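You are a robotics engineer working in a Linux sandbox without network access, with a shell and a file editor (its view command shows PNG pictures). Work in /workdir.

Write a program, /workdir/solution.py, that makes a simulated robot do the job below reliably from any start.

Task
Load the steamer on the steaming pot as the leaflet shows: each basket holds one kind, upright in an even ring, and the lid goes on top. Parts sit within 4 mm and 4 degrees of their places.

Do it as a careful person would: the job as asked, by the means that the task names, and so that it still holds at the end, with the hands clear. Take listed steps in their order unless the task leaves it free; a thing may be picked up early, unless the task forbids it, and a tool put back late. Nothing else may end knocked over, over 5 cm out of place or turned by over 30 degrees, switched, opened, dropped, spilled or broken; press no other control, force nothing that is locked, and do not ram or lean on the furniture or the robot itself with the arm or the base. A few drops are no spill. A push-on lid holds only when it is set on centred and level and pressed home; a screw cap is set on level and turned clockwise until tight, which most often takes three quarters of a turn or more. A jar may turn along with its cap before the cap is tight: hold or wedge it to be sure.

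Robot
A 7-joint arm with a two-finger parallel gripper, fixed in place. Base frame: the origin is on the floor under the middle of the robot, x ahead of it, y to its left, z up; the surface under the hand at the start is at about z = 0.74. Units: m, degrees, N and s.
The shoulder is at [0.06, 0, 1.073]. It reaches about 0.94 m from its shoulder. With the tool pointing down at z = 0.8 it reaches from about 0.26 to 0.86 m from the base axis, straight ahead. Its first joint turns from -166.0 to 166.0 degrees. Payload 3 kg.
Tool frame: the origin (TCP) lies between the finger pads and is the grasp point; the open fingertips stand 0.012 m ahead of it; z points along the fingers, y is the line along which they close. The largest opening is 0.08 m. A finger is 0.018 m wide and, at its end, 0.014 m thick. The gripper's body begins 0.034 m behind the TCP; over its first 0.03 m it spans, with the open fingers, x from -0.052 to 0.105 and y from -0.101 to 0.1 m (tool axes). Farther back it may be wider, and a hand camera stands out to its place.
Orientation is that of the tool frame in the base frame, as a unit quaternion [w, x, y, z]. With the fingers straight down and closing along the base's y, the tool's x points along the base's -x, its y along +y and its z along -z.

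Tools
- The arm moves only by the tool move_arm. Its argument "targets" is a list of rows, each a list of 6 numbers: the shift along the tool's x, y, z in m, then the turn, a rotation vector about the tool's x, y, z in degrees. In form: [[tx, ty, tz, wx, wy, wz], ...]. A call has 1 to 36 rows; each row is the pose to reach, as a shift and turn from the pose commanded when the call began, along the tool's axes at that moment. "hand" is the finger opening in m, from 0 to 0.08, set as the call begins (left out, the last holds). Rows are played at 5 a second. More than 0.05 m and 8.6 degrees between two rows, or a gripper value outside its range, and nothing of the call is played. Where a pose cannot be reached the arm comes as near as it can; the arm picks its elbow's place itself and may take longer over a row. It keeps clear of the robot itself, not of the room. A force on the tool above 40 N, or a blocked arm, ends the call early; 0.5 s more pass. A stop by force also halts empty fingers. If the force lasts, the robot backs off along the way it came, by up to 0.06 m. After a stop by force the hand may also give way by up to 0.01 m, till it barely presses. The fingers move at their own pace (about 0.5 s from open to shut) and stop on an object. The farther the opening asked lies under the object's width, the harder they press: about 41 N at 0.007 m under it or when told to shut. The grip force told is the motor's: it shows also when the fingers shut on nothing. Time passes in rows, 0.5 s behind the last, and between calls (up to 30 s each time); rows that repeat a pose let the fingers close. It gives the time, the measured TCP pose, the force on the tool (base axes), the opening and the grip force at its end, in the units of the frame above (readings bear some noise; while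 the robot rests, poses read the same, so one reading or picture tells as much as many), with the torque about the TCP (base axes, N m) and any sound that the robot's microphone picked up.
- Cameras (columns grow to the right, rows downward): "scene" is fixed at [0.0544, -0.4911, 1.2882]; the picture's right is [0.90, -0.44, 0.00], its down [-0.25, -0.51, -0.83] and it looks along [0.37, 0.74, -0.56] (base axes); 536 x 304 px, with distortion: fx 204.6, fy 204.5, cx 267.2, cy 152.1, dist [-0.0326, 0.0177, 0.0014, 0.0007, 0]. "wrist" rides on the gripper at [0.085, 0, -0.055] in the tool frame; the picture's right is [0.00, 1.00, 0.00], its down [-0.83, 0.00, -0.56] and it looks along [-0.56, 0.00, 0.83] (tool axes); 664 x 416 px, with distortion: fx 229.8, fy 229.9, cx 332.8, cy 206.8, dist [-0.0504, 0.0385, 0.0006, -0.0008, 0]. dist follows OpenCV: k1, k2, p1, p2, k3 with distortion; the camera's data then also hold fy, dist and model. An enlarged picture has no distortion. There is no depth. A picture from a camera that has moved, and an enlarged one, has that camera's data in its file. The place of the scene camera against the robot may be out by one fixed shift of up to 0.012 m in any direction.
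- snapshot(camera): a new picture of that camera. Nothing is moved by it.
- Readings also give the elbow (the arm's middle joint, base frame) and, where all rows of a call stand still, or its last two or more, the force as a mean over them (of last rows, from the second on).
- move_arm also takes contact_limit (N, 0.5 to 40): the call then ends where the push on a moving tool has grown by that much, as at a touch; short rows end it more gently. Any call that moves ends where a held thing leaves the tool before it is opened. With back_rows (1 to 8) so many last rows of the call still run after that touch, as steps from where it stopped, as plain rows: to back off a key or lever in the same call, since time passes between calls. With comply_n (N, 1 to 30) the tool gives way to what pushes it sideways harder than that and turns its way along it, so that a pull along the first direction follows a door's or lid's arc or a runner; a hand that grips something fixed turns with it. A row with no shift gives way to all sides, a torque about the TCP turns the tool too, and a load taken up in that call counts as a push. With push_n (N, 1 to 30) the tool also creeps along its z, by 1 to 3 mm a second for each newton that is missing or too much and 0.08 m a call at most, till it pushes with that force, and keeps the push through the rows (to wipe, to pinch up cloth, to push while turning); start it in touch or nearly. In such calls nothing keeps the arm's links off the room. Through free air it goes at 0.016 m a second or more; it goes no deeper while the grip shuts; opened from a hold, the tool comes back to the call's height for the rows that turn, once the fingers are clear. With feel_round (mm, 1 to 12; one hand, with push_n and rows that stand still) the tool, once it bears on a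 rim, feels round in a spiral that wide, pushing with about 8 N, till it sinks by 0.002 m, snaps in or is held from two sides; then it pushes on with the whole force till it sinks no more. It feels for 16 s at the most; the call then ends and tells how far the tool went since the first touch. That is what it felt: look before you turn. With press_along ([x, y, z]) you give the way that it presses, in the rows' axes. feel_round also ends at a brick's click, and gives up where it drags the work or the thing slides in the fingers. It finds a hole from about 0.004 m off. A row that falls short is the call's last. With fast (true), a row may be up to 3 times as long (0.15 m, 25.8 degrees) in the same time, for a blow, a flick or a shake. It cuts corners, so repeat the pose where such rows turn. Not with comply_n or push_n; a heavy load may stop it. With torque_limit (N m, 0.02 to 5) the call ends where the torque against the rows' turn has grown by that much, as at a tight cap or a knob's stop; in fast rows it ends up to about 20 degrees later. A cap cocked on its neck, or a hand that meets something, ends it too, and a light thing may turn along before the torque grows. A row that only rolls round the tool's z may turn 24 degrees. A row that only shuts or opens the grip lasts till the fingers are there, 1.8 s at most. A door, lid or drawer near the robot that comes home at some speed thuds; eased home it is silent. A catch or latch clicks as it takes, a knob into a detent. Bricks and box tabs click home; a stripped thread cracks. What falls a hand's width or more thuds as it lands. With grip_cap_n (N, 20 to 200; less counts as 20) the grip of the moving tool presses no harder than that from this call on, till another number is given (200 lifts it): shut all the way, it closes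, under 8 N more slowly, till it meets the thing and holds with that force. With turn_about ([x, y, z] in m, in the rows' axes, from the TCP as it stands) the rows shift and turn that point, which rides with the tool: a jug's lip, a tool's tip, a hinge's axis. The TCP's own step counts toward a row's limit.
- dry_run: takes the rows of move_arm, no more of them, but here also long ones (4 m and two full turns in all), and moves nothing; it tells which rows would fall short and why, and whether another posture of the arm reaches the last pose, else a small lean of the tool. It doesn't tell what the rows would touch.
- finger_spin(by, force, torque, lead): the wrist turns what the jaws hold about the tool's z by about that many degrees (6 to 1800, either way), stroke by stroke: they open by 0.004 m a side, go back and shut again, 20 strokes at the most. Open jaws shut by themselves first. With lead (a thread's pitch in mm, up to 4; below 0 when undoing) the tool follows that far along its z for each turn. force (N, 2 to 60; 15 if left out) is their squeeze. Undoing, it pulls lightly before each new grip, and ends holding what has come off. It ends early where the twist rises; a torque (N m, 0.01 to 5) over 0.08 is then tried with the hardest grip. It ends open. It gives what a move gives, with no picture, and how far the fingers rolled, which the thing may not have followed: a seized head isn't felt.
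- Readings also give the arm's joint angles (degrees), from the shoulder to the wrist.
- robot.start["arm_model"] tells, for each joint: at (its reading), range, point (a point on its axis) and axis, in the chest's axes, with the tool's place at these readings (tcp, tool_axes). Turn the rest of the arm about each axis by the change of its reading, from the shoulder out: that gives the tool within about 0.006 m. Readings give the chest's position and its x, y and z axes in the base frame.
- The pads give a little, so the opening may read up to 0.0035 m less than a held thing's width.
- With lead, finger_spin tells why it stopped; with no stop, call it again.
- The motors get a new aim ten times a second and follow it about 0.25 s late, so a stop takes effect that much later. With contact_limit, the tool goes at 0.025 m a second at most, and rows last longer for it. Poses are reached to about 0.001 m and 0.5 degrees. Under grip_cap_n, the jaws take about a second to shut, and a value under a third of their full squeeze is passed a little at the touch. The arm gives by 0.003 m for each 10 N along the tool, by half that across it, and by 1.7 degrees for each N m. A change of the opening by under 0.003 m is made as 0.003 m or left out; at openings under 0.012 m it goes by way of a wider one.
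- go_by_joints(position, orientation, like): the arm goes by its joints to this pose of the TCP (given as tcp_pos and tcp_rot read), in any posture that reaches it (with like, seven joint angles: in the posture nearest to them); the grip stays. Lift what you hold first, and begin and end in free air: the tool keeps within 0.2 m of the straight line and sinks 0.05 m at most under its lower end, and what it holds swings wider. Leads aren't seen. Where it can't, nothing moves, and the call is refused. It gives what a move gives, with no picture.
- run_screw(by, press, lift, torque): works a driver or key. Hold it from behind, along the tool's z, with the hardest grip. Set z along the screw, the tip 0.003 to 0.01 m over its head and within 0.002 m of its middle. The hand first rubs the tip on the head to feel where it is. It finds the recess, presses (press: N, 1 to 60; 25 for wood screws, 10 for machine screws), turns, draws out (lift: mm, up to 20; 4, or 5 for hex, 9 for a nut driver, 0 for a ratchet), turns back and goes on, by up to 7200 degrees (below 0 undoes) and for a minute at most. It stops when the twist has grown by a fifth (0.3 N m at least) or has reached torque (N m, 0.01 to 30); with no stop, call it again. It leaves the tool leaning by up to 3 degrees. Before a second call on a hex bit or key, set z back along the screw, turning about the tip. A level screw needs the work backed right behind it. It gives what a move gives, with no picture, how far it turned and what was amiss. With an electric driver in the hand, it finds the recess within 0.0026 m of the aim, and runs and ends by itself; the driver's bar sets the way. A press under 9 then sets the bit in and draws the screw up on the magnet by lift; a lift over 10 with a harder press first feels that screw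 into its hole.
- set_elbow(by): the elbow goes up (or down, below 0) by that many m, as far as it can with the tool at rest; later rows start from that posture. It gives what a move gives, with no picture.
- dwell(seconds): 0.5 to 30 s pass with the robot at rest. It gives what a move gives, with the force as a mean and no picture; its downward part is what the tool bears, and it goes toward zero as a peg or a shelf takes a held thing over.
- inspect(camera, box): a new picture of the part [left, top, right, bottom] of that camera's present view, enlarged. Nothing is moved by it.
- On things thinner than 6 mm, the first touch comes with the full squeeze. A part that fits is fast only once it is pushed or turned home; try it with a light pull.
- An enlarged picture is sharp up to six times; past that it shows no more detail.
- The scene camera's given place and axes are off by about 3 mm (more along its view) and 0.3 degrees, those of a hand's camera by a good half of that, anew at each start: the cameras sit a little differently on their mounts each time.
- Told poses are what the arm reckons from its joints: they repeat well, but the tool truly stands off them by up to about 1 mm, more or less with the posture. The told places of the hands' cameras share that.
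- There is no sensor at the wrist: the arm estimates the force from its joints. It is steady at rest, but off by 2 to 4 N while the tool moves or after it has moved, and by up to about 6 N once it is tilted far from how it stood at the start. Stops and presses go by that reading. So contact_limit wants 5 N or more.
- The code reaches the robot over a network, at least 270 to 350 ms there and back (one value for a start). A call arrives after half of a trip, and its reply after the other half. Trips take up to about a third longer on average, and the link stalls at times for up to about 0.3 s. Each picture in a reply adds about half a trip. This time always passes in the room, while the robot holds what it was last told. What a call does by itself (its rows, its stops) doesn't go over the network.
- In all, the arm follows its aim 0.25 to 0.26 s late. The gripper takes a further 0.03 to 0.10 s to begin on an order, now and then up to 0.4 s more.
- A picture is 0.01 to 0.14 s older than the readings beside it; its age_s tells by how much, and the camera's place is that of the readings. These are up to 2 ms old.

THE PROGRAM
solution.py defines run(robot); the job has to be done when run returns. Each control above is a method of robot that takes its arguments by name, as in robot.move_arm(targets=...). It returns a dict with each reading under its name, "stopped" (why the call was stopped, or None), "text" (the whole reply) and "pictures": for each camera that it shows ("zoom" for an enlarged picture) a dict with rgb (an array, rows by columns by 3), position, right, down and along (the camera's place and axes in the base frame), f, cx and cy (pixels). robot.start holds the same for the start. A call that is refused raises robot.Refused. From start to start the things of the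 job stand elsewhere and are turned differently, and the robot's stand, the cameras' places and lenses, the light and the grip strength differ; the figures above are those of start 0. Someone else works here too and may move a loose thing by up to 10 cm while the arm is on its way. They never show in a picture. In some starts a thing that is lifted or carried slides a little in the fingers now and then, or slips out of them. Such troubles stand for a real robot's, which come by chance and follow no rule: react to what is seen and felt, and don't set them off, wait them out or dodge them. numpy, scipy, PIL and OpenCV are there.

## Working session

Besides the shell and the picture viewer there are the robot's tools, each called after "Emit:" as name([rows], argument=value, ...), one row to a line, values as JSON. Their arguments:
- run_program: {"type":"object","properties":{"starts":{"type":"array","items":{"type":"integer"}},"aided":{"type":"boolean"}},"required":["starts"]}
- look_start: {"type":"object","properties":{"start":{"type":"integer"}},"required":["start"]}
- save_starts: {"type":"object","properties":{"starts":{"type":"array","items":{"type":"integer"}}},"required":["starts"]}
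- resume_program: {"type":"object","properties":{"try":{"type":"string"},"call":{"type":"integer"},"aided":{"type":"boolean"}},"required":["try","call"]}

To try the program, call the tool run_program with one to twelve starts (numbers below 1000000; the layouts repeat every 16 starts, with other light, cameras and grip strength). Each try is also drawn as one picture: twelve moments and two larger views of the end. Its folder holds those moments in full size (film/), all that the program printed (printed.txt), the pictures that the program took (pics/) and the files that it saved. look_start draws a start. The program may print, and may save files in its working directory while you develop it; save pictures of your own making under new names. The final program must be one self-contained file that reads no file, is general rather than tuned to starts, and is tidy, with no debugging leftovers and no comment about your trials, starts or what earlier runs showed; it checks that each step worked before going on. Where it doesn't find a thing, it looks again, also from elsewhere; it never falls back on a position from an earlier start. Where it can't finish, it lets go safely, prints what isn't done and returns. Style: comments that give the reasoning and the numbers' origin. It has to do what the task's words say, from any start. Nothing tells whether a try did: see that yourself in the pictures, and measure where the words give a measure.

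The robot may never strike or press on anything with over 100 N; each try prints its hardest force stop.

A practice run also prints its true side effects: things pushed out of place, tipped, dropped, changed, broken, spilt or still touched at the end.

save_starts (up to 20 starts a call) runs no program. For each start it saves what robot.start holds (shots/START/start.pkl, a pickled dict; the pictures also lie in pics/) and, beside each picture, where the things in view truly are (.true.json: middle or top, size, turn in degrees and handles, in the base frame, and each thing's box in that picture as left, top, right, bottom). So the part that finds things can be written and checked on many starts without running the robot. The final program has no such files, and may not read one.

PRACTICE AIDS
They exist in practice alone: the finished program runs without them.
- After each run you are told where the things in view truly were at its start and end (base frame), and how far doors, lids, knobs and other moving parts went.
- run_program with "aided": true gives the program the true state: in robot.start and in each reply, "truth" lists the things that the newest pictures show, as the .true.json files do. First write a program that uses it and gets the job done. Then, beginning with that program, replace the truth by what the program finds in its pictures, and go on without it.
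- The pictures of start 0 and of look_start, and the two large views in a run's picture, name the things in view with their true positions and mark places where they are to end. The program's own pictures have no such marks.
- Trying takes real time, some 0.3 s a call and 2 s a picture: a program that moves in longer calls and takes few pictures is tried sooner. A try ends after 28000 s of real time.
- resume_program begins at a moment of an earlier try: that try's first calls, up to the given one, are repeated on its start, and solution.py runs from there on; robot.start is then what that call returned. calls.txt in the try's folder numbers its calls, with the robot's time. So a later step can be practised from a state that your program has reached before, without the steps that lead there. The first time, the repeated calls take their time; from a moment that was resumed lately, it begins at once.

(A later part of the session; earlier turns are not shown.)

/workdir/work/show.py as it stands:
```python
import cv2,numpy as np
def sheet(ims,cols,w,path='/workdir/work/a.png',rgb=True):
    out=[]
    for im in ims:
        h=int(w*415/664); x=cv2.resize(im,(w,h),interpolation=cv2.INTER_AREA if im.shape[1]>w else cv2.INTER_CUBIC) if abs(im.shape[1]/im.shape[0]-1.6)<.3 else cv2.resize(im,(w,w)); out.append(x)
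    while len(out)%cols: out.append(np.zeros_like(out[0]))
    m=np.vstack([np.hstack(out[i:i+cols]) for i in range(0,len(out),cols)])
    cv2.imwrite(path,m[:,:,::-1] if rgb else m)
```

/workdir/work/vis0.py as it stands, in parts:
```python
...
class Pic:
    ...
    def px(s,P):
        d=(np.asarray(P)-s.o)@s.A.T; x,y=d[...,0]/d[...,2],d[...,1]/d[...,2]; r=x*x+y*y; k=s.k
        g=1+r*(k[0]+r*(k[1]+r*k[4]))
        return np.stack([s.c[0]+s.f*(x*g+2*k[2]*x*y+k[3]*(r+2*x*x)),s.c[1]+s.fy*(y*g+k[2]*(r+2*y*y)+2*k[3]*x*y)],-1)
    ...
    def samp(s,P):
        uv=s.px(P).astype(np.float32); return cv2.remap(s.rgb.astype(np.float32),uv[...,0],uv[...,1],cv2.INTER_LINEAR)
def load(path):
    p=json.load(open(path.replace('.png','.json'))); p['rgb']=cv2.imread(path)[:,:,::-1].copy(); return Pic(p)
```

```bash
cd /workdir && cat > work/t1.py <<'E'
import sys,pickle; sys.path.insert(0,'work')
from show import sheet
log,things=pickle.load(open('runs/010_start%s/log.pkl'%sys.argv[1],'rb'))
print([ (i,l['tag'] if isinstance(l['tag'],str) else l['tag'][0][:12]) for i,l in enumerate(log)])
for t in things.values(): print({k:v for k,v in t.items() if k not in('box','boxes')})
sheet([l['pic']['rgb'] for l in log[:16]],4,480)
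sheet([l['pic']['rgb'] for l in log[16:]],5,384,'work/b.png')
E
python3 work/t1.py 9
```

```text
[(0, 'survey'), (1, 'survey'), (2, 'survey'), (3, 'survey'), (4, 'survey'), (5, 'survey'), (6, 'pot'), (7, 'pot'), (8, 'pot'), (9, 'pot'), (10, 'pot'), (11, 'pot'), (12, 'bamboo basket'), (13, 'bamboo basket'), (14, 'bamboo basket'), (15, 'white bun'), (16, 'white bun'), (17, 'white bun'), (18, 'white bun'), (19, 'white bun'), (20, 'white bun'), (21, 'round green '), (22, 'round green '), (23, 'round green '), (24, 'round green '), (25, 'round green '), (26, 'round green '), (27, 'open yellow '), (28, 'open yellow '), (29, 'open yellow '), (30, 'open yellow ')]
{'name': 'steaming pot', 'centre': [0.389, 0.431, 0.77], 'size': [0.164, 0.212, 0.06], 'yaw': -45.0, 'tilt': 0, 'foot_top_z': [0.74, 0.8]}
{'name': 'bamboo basket', 'centre': [0.293, 0.612, 0.768], 'size': [0.158, 0.158, 0.056], 'yaw': -45.0, 'tilt': 0, 'foot_top_z': [0.74, 0.796]}
{'name': 'white bun', 'centre': [0.766, 0.332, 0.756], 'size': [0.042, 0.042, 0.032], 'yaw': 53.0, 'tilt': 0, 'foot_top_z': [0.74, 0.772]}
{'name': 'white bun', 'centre': [0.604, 0.322, 0.766], 'size': [0.042, 0.042, 0.032], 'yaw': -76.0, 'tilt': 0, 'foot_top_z': [0.75, 0.782]}
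{'name': 'white bun', 'centre': [0.492, 0.083, 0.761], 'size': [0.042, 0.042, 0.032], 'yaw': 31.0, 'tilt': 27, 'foot_top_z': [0.735, 0.787]}
{'name': 'white bun', 'centre': [0.329, 0.206, 0.756], 'size': [0.042, 0.042, 0.032], 'yaw': 124.0, 'tilt': 0, 'foot_top_z': [0.74, 0.772]}
{'name': 'bamboo basket', 'centre': [0.159, 0.766, 0.768], 'size': [0.158, 0.158, 0.056], 'yaw': -4.0, 'tilt': 0, 'foot_top_z': [0.74, 0.796]}
{'name': 'round green dumpling', 'centre': [0.42, 0.299, 0.759], 'size': [0.038, 0.038, 0.029], 'yaw': 28.0, 'tilt': 27, 'foot_top_z': [0.735, 0.783]}
{'name': 'round green dumpling', 'centre': [0.521, 0.442, 0.753], 'size': [0.038, 0.038, 0.029], 'yaw': 11.0, 'tilt': 135, 'foot_top_z': [0.724, 0.782]}
{'name': 'round green dumpling', 'centre': [0.801, 0.212, 0.754], 'size': [0.038, 0.038, 0.029], 'yaw': -140.0, 'tilt': 0, 'foot_top_z': [0.74, 0.769]}
{'name': 'round green dumpling', 'centre': [0.208, 0.339, 0.754], 'size': [0.038, 0.038, 0.029], 'yaw': -48.0, 'tilt': 0, 'foot_top_z': [0.74, 0.769]}
{'name': 'bamboo basket', 'centre': [0.159, 0.477, 0.768], 'size': [0.158, 0.158, 0.056], 'yaw': 35.0, 'tilt': 0, 'foot_top_z': [0.74, 0.796]}
{'name': 'open yellow dumpling', 'centre': [0.573, 0.074, 0.765], 'size': [0.031, 0.031, 0.031], 'yaw': 143.0, 'tilt': 0, 'foot_top_z': [0.75, 0.781]}
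{'name': 'open yellow dumpling', 'centre': [0.568, 0.268, 0.765], 'size': [0.031, 0.031, 0.031], 'yaw': 87.0, 'tilt': 0, 'foot_top_z': [0.75, 0.781]}
{'name': 'open yellow dumpling', 'centre': [0.398, 0.235, 0.765], 'size': [0.031, 0.031, 0.031], 'yaw': -171.0, 'tilt': 0, 'foot_top_z': [0.75, 0.781]}
{'name': 'open yellow dumpling', 'centre': [0.472, 0.152, 0.765], 'size': [0.031, 0.031, 0.031], 'yaw': 162.0, 'tilt': 0, 'foot_top_z': [0.75, 0.781]}
```

View /workdir/work/a.png

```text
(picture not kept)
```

View /workdir/work/b.png

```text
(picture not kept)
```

```bash
cd /workdir && cat > work/t2.py <<'E'
import sys,pickle; sys.path.insert(0,'work')
import numpy as np, cv2
from show import sheet
ims=[]
for s in [0,1,3,5,6,9,10,14]:
    log,things=pickle.load(open('runs/010_start%s/log.pkl'%s,'rb'))
    pot=[t for t in things.values() if 'pot' in t['name']][0]['centre']
    az=np.degrees(np.arctan2(pot[1],pot[0]-.06))
    sv=[l for l in log if l['tag']=='survey']
    l=min(sv,key=lambda l:abs(l['pose'][3]-(az-35)))
    ims.append(l['pic']['rgb'][::-1,::-1])
sheet(ims,3,664)
E
python3 work/t2.py
```

```text
(no output)
```

View /workdir/work/a.png

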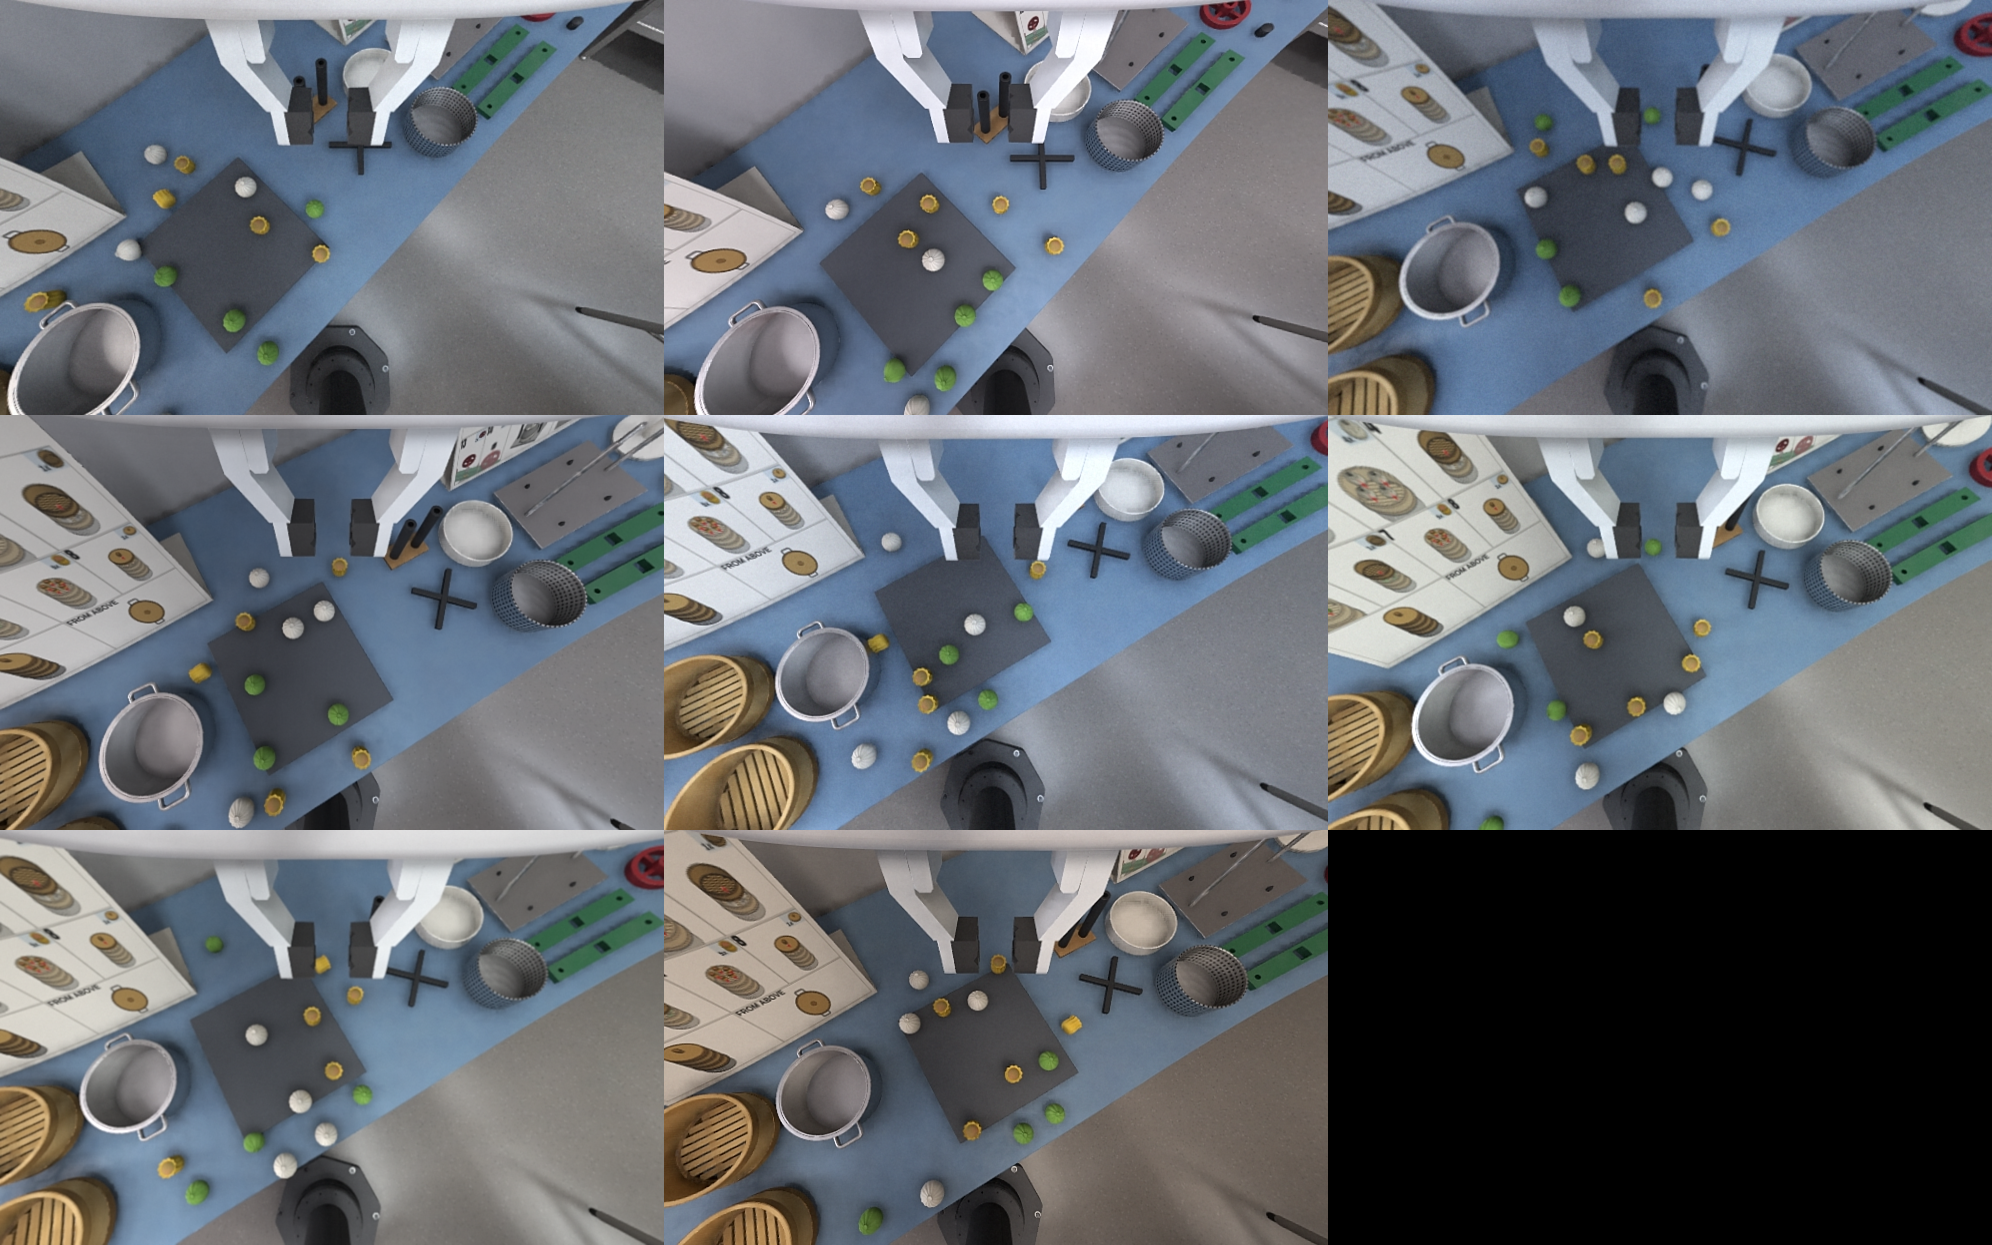

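```bash
cd /workdir && cat > work/t3.py <<'E'
import sys,pickle; sys.path.insert(0,'work')
import numpy as np, cv2
from vis0 import Pic
np.set_printoptions(precision=2,suppress=True,linewidth=200)
def feat(rgb):
    l=np.log(rgb.astype(np.float32)+8); return np.stack([np.log(rgb.mean(-1)+8),l[...,0]-l[...,1],l[...,2]-l[...,1]],-1)
for s in [0,1,3,5,6,9,10,14]:
    log,things=pickle.load(open('runs/010_start%s/log.pkl'%s,'rb'))
    out=[]
    for i,l in enumerate(log):
        f=feat(cv2.blur(l['pic']['rgb'],(3,3))); d=f[...,2]-f[...,1]; m=d>max(0.25,0.65*np.percentile(d,95))
        if m.mean()>.1: out.append((l['tag']=='survey',np.median(f[m],0)))
    A=np.array([o[1] for o in out if o[0]]); B=np.array([o[1] for o in out if not o[0]])
    print(s,'survey',A.mean(0),A.std(0),'zoom',B.mean(0),B.std(0), 'L range',B[:,0].min().round(2),B[:,0].max().round(2))
    if s in(6,10):
        for i,l in enumerate(log):
            print(i,l['tag'] if isinstance(l['tag'],str) else l['tag'][0][:6],l['pose'][:3],[t['centre'][:2] for t in l['truth'] if t['name']=='white bun' and (abs(t['centre'][0]-.768)<.02 if s==6 else abs(t['centre'][1]-.124)<.02)],end=' | ')
        print()
print(log[0]['pic'].keys(), log[8]['pic'].keys())
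E
python3 work/t3.py
```

```text
0 survey [ 4.9  -0.2   0.19] [0.13 0.01 0.01] zoom [ 4.95 -0.18  0.18] [0.09 0.02 0.01] L range 4.79 5.12
1 survey [ 4.86 -0.17  0.21] [0.04 0.01 0.  ] zoom [ 4.83 -0.15  0.2 ] [0.11 0.01 0.01] L range 4.68 5.04
3 survey [ 4.68 -0.24  0.25] [0.14 0.01 0.01] zoom [ 4.77 -0.22  0.24] [0.13 0.01 0.01] L range 4.51 5.0
5 survey [ 4.83 -0.19  0.2 ] [0.07 0.01 0.  ] zoom [ 4.93 -0.18  0.18] [0.12 0.01 0.01] L range 4.58 5.11
6 survey [ 4.8  -0.23  0.23] [0.12 0.01 0.01] zoom [ 4.81 -0.2   0.21] [0.19 0.02 0.01] L range 4.29 5.08
0 survey [0.2  0.54 1.13] [[0.757, 0.427]] | 1 survey [0.45 0.39 1.13] [[0.757, 0.427]] | 2 survey [0.6  0.14 1.13] [[0.757, 0.427]] | 3 survey [ 0.6  -0.14  1.13] [[0.757, 0.427]] | 4 survey [ 0.45 -0.39  1.13] [[0.757, 0.427]] | 5 survey [ 0.2  -0.54  1.13] [[0.757, 0.427]] | 6 pot [0.46 0.43 0.92] [[0.757, 0.427]] | 7 pot [0.51 0.47 1.01] [[0.757, 0.427]] | 8 pot [0.46 0.42 0.92] [[0.757, 0.427]] | 9 pot [0.46 0.42 0.92] [[0.757, 0.427]] | 10 pot [0.43 0.39 1.01] [[0.757, 0.427]] | 11 pot [0.46 0.43 0.92] [[0.757, 0.427]] | 12 bamboo basket [0.36 0.61 0.96] [[0.757, 0.427]] | 13 bamboo basket [0.22 0.7  0.96] [[0.757, 0.427]] | 14 bamboo basket [0.25 0.47 0.97] [[0.757, 0.427]] | 15 open y [0.5  0.38 0.83] [[0.757, 0.427]] | 16 open y [0.54 0.33 0.83] [[0.757, 0.427]] | 17 white  [0.71 0.43 0.83] [[0.757, 0.427]] | 18 white  [0.74 0.39 0.83] [[0.779, 0.339]] | 19 white  [0.4  0.19 0.83] [[0.779, 0.339]] | 20 white  [0.42 0.14 0.83] [[0.779, 0.339]] | 21 round  [0.64 0.13 0.83] [[0.779, 0.339]] | 22 round  [0.65 0.07 0.83] [[0.779, 0.339]] | 23 round  [0.46 0.15 0.82] [[0.779, 0.339]] | 24 round  [0.47 0.1  0.82] [[0.779, 0.339]] | 25 open y [0.46 0.27 0.83] [[0.779, 0.339]] | 26 open y [0.49 0.22 0.84] [[0.779, 0.339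]] | 27 open y [0.42 0.25 0.84] [[0.779, 0.339]] | 28 open y [0.45 0.2  0.84] [[0.779, 0.339]] | 
9 survey [ 4.87 -0.21  0.17] [0.03 0.01 0.  ] zoom [ 4.91 -0.2   0.17] [0.13 0.01 0.01] L range 4.62 5.12
10 survey [ 4.79 -0.19  0.16] [0.08 0.01 0.  ] zoom [ 4.92 -0.17  0.15] [0.09 0.01 0.01] L range 4.75 5.11
0 survey [0.2  0.54 1.13] [[0.459, 0.118]] | 1 survey [0.45 0.39 1.13] [[0.459, 0.118]] | 2 survey [0.6  0.14 1.13] [[0.459, 0.118]] | 3 survey [ 0.6  -0.14  1.13] [[0.459, 0.118]] | 4 survey [ 0.45 -0.39  1.13] [[0.459, 0.118]] | 5 survey [ 0.2  -0.54  1.13] [[0.459, 0.118]] | 6 pot [0.45 0.48 0.92] [[0.459, 0.118]] | 7 pot [0.47 0.5  1.01] [[0.459, 0.118]] | 8 pot [0.45 0.48 0.92] [[0.459, 0.118]] | 9 pot [0.46 0.48 0.92] [[0.459, 0.118]] | 10 pot [0.43 0.44 1.01] [[0.459, 0.118]] | 11 pot [0.46 0.48 0.92] [[0.459, 0.118]] | 12 bamboo basket [0.33 0.65 0.96] [[0.459, 0.118]] | 13 bamboo basket [0.21 0.7  0.96] [[0.459, 0.118]] | 14 bamboo basket [0.2  0.51 0.96] [[0.459, 0.118]] | 15 white  [0.47 0.2  0.84] [[0.459, 0.118]] | 16 white  [0.49 0.15 0.84] [[0.459, 0.118]] | 17 white  [0.43 0.14 0.83] [[0.459, 0.118]] | 18 white  [0.44 0.08 0.83] [[0.487, 0.13]] | 19 round  [0.37 0.25 0.83] [[0.487, 0.13]] | 20 round  [0.41 0.2  0.83] [[0.487, 0.13]] | 21 round  [0.27 0.32 0.82] [[0.487, 0.13]] | 22 round  [0.31 0.28 0.82] [[0.487, 0.13]] | 23 open y [0.76 0.24 0.83] [[0.487, 0.13]] | 24 open y [0.78 0.19 0.83] [[0.487, 0.13]] | 25 open y [0.64 0.22 0.84] [[0.487, 0.13]] | 26 open y [0.66 0.17 0.84] [[0.487, 0.13]] | 27 open y [0.71 0.16 0.83] [[0.487, 0.13]] | 28 open y [0.72 0.1  0.83] [[0.487, 0.13]] | 
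14 survey [ 4.72 -0.13  0.14] [0.04 0.   0.01] zoom [ 4.7  -0.13  0.14] [0.12 0.01 0.01] L range 4.48 4.96
dict_keys(['position', 'right', 'down', 'along', 'f', 'cx', 'cy', 'fy', 'dist', 'model', 'age_s', 'rgb']) dict_keys(['position', 'right', 'down', 'along', 'f', 'cx', 'cy', 'age_s', 'rgb'])
```

```bash
cd /workdir && cat > work/t4.py <<'E'
import sys,pickle; sys.path.insert(0,'work')
import numpy as np, cv2
from vis0 import Pic
from show import sheet
log,things=pickle.load(open('runs/010_start6/log.pkl','rb'))
T=list(things.values())
def rect(P,c,z,yaw,half=0.115,n=920):
    g=np.linspace(-half,half,n); X,Y=np.meshgrid(g,-g); a=np.radians(yaw)
    pts=np.stack([c[0]+X*np.cos(a)-Y*np.sin(a),c[1]+X*np.sin(a)+Y*np.cos(a),0*X+z],-1)
    im=P.samp(pts).astype(np.uint8)
    for k in range(-11,12):
        i=int(round((k*.01+half)/(2*half)*(n-1)))
        for j in range(-11,12):
            cv2.circle(im,(i,int(round((j*.01+half)/(2*half)*(n-1)))),1,(255,0,0),-1)
    return im
pot=T[0]; b=T[1]
ims=[rect(Pic(log[7]['pic']),pot['centre'],0.785,pot['yaw']),rect(Pic(log[12]['pic']),b['centre'],0.796,b['yaw'])]
sheet(ims,2,920)
log,things=pickle.load(open('runs/008_start1/log.pkl','rb')) if 0 else (None,None)
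L=pickle.load(open('runs/008_start1/log.pkl','rb')); print(type(L),len(L),type(L[0]),L[0].keys() if isinstance(L[0],dict) else len(L[0]))
E
python3 work/t4.py
```

```text
<class 'list'> 9 <class 'dict'> dict_keys(['tag', 'pic', 'truth', 'tcp', 'rot'])
```

View /workdir/work/a.png

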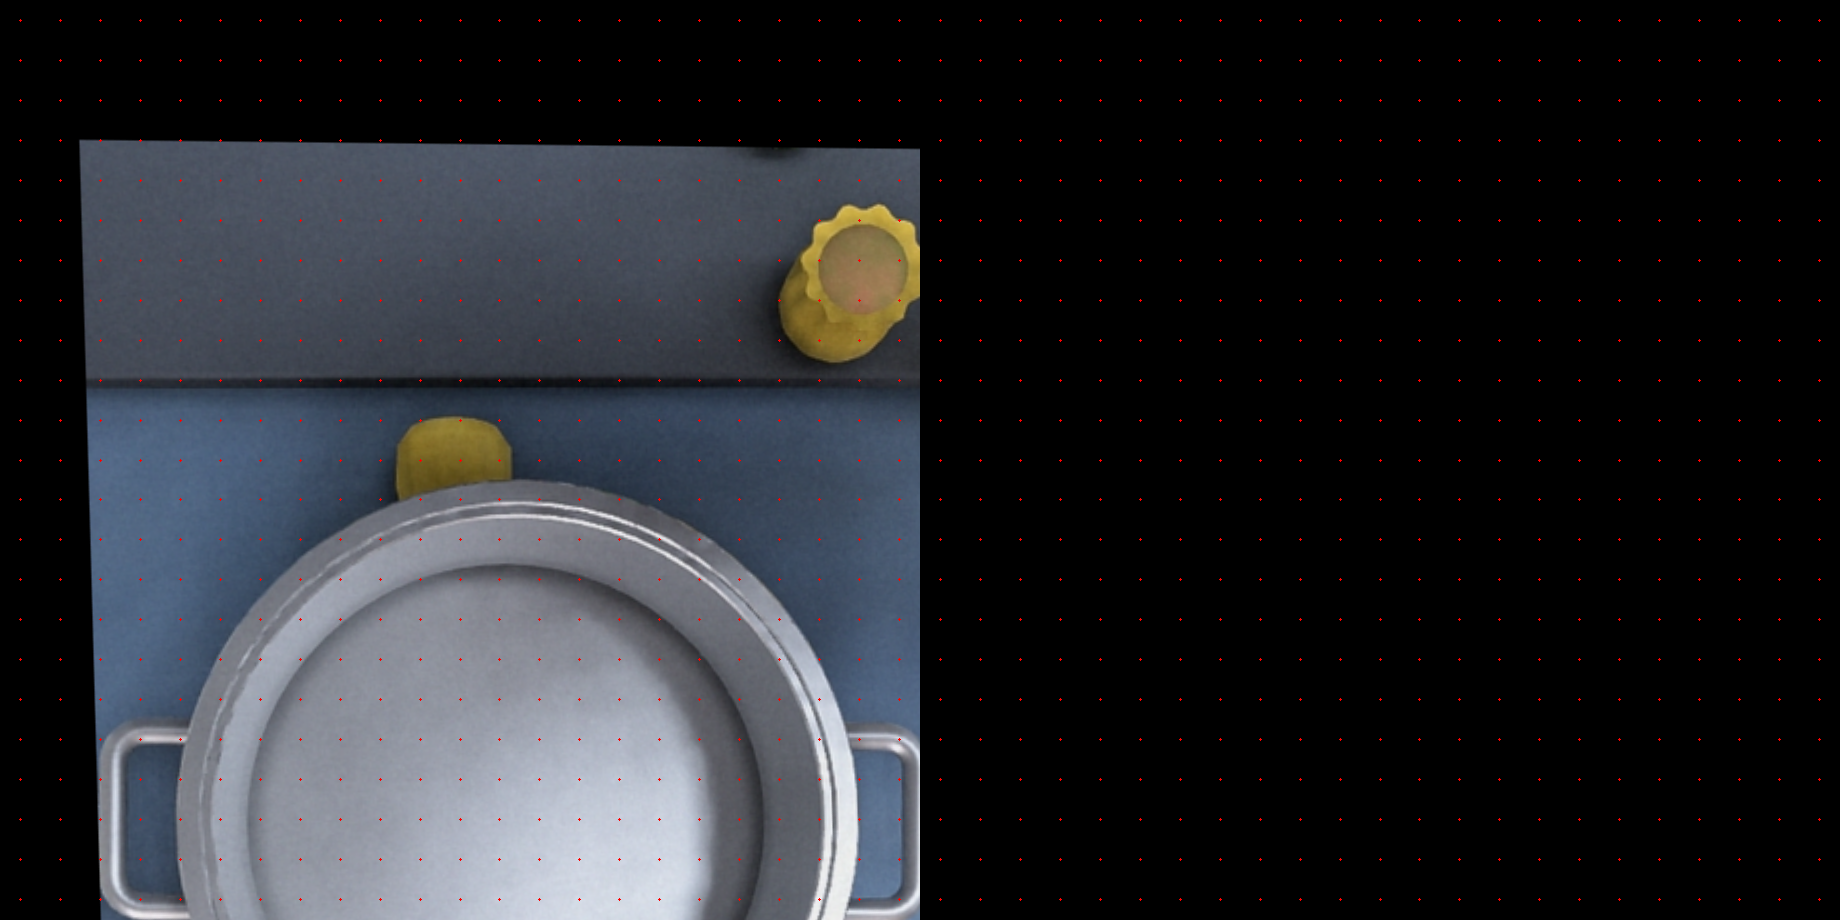

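```bash
cd /workdir && python3 - <<'E'
import re
s=open('work/t4.py').read()
s=s[:s.index('pot=T[0]')]+'''
pot=[t for t in T if 'pot' in t['name']][0]; b=[t for t in T if 'basket' in t['name']][0]
L=pickle.load(open('runs/008_start1/log.pkl','rb'))
ims=[rect(Pic(log[7]['pic']),pot['centre'],0.785,pot['yaw']),rect(Pic(log[12]['pic']),b['centre'],0.796,b['yaw'])]
sheet(ims,2,920)
print([(l['tag'],l['tcp']) for l in L])
sheet([l['pic']['rgb'] for l in L[4:8]],2,800,'work/b.png')
'''
open('work/t4.py','w').write(s)
E
python3 work/t4.py
```

```text
[('white', [0.4094, -0.5572, 1.2763]), ('hand', [0.5431, -0.4921, 1.1067]), ('green', [0.4098, -0.5569, 1.2762]), ('yellow', [0.4092, -0.557, 1.2772]), ('lid', [0.3446, 0.443, 0.9043]), ('lid', [0.4037, 0.3943, 0.904]), ('lid', [0.405, 0.4466, 0.9117]), ('held', [0.3951, 0.4435, 0.7839]), ('lidside', [0.4544, -0.535, 1.2819])]
```

View /workdir/work/a.png

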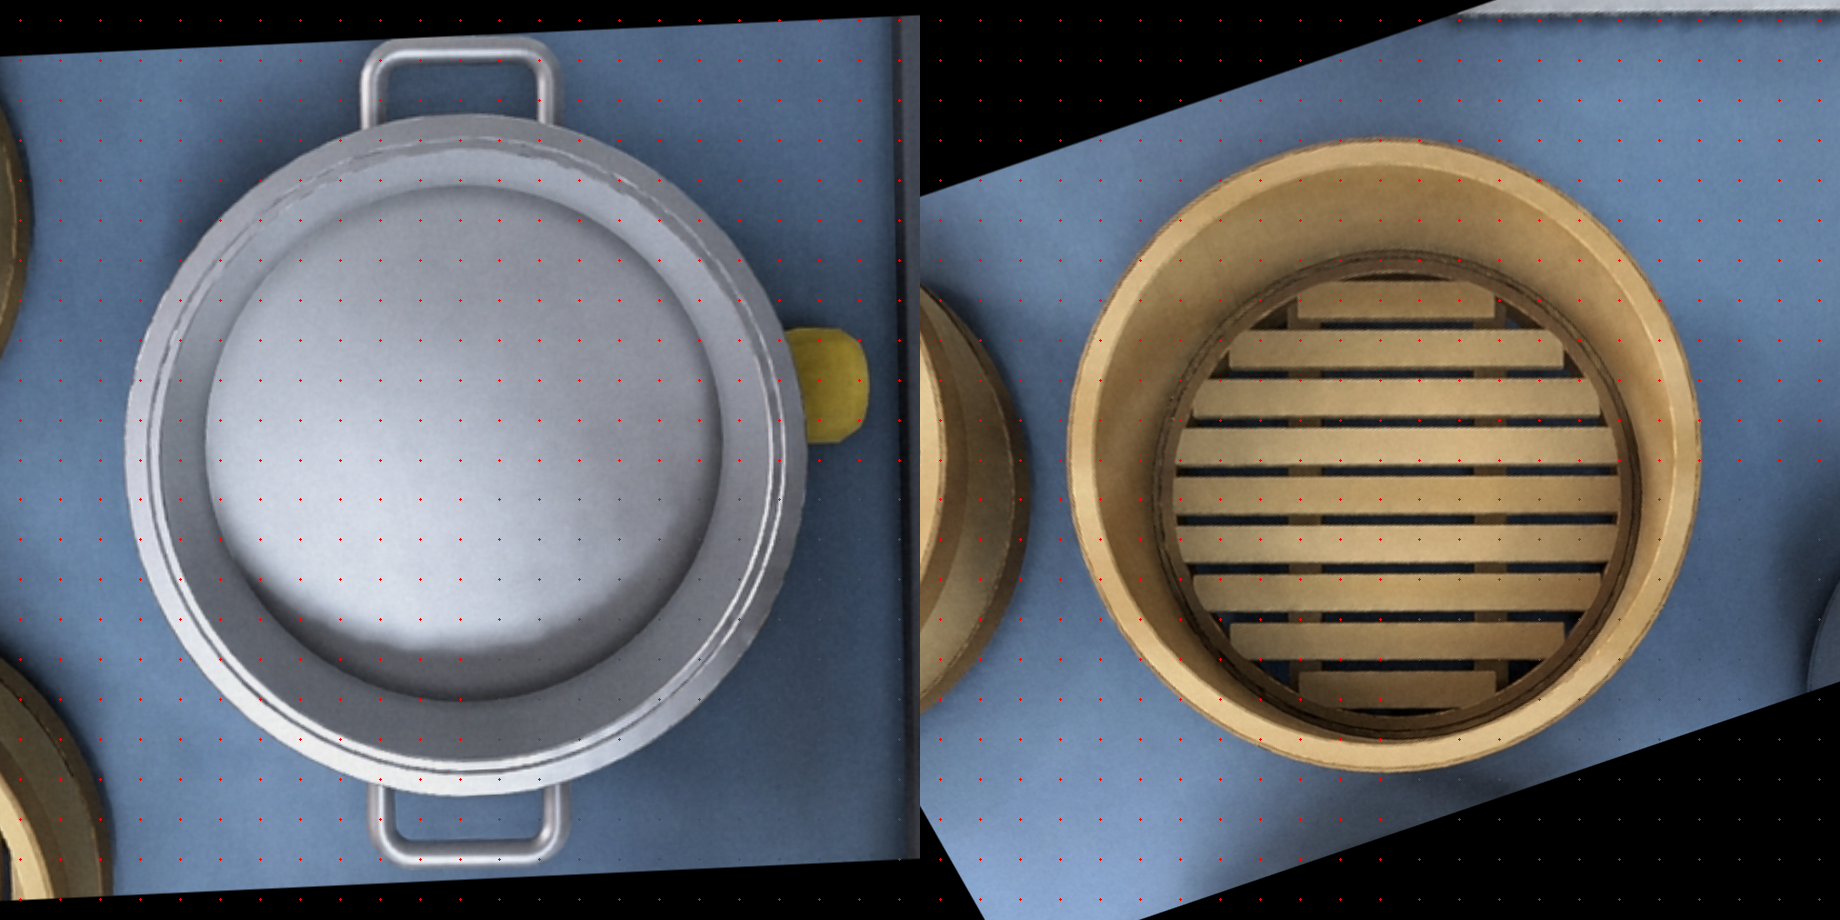

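View /workdir/work/b.png

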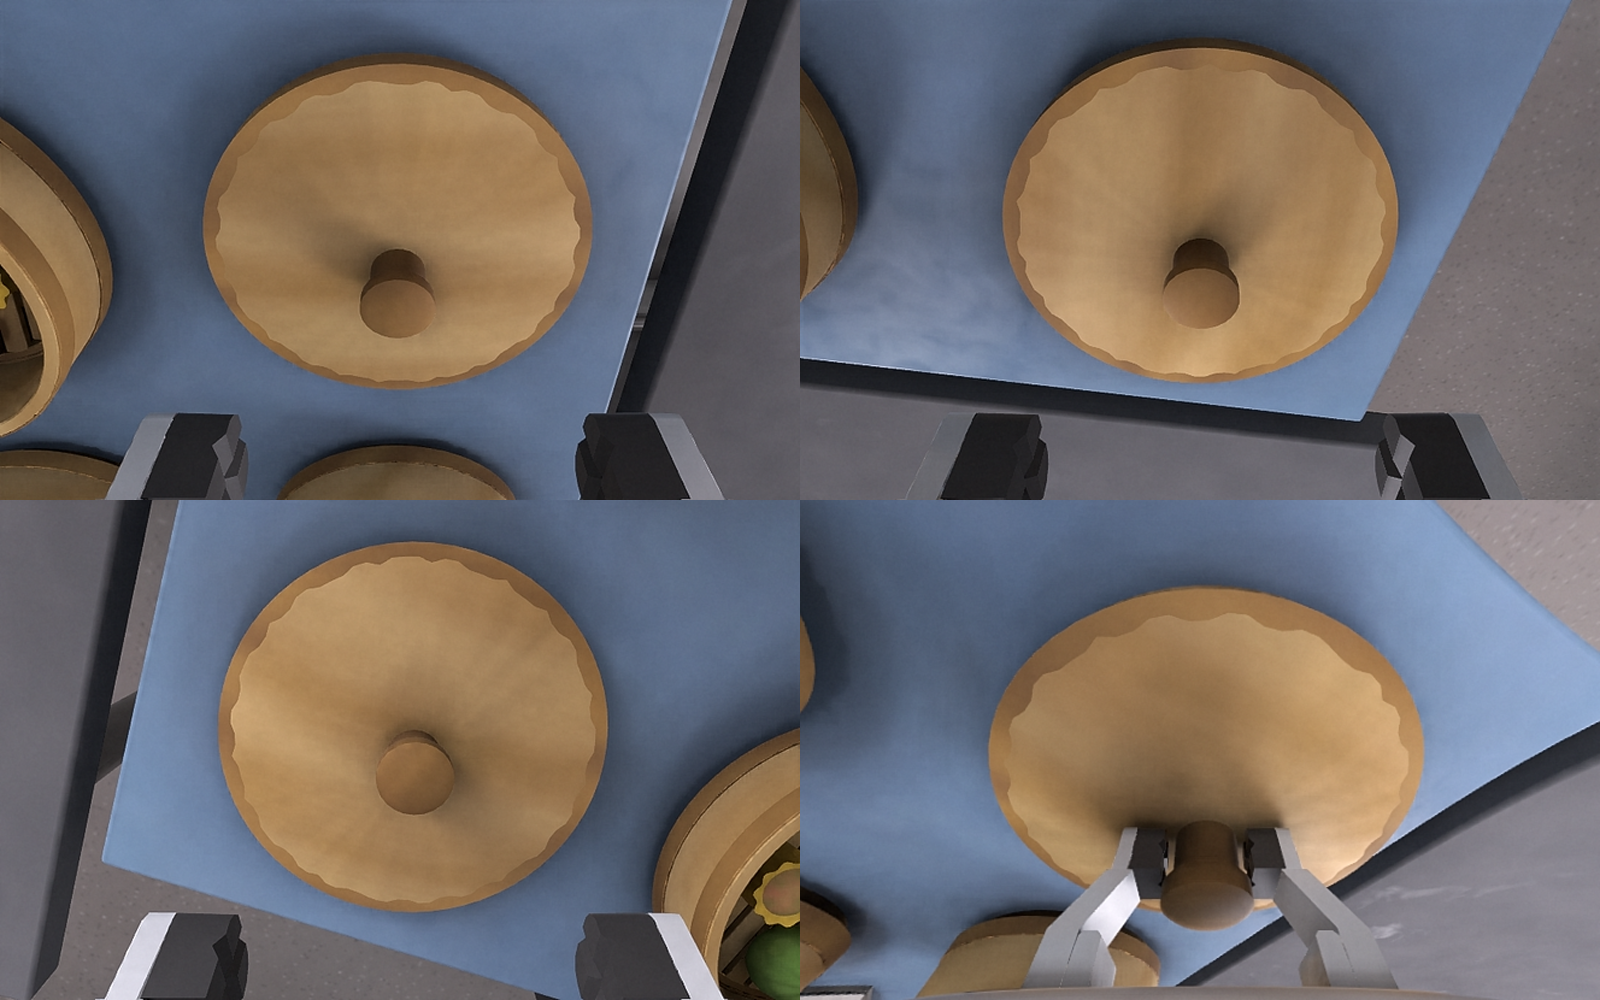

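```bash
cd /workdir && python3 -c "import matplotlib; print(matplotlib.__version__)"; cat > work/t5.py <<'E'
import sys,pickle; sys.path.insert(0,'work')
import numpy as np, cv2
from vis0 import Pic
rng=np.random.default_rng(0)
def feat(rgb):
    l=np.log(rgb.astype(np.float32)+8); return np.stack([np.log(rgb.mean(-1)+8),l[...,0]-l[...,1],l[...,2]-l[...,1]],-1)
W=900
im={k:np.full((W,W,3),255,np.uint8) for k in('survey','zoom')}
def P(a,b): return int((a+0.6)/1.5*W),int((0.35-b)/1.5*W)
for k in im:
    for v in np.arange(-1.2,1,.1):
        cv2.line(im[k],P(v,1),P(v,-2),(220,)*3); cv2.line(im[k],P(-1,v),P(1,v),(220,)*3); cv2.putText(im[k],'%.1f'%v,P(v,0.32),0,.4,0); cv2.putText(im[k],'%.1f'%v,P(-.6,v),0,.4,0)
col={'white':(255,0,255),'round':(0,160,0),'open ':(0,200,255),'bambo':(0,0,200),'steam':(90,90,90),'table':(255,100,0)}
for s in [0,1,3,5,6,9,10,14]:
    log,things=pickle.load(open('runs/010_start%s/log.pkl'%s,'rb'))
    f=np.vstack([feat(l['pic']['rgb']).reshape(-1,3) for l in log[:6]]); d=f[:,2]-f[:,1]; cast=np.median(f[d>0.65*np.percentile(d,95)],0)[1:]-[-.19,.18]
    for l in log:
        p=Pic(l['pic']); k='survey' if l['tag']=='survey' else 'zoom'
        for t in l['truth']:
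            n=t['name'][:5]; c=np.array(t['centre'])
            if n not in col: continue
            if k=='zoom' and not (l['tag']==(t['name'],t['centre']) or l['tag']==t['name'] or (l['tag']=='pot' and n=='steam')): continue
            r=t['size'][0]/2; N=40
            if r<.03: v=rng.normal(size=(N,3)); pts=c+v/np.linalg.norm(v,axis=1)[:,None]*r*.66
            else: a=rng.uniform(0,7,N); rr=rng.uniform(.5,.92,N)*r; pts=c+np.c_[rr*np.cos(a),rr*np.sin(a),0*a+.028]
            uv=p.px(pts)
            if uv.min()<0 or uv[:,0].max()>660 or uv[:,1].max()>(270 if k=='survey' else 410): continue
            for q in feat(p.samp(pts[None]))[0]: cv2.circle(im[k],P(*(q[1:]-cast)),1,col[n],-1)
cv2.imwrite('work/a.png',np.hstack([im['survey'],im['zoom']]))
E
python3 work/t5.py
```

```text
Traceback (most recent call last):
  File "<string>", line 1, in <module>
    import matplotlib; print(matplotlib.__version__)
    ^^^^^^^^^^^^^^^^^
ModuleNotFoundError: No module named 'matplotlib'
```

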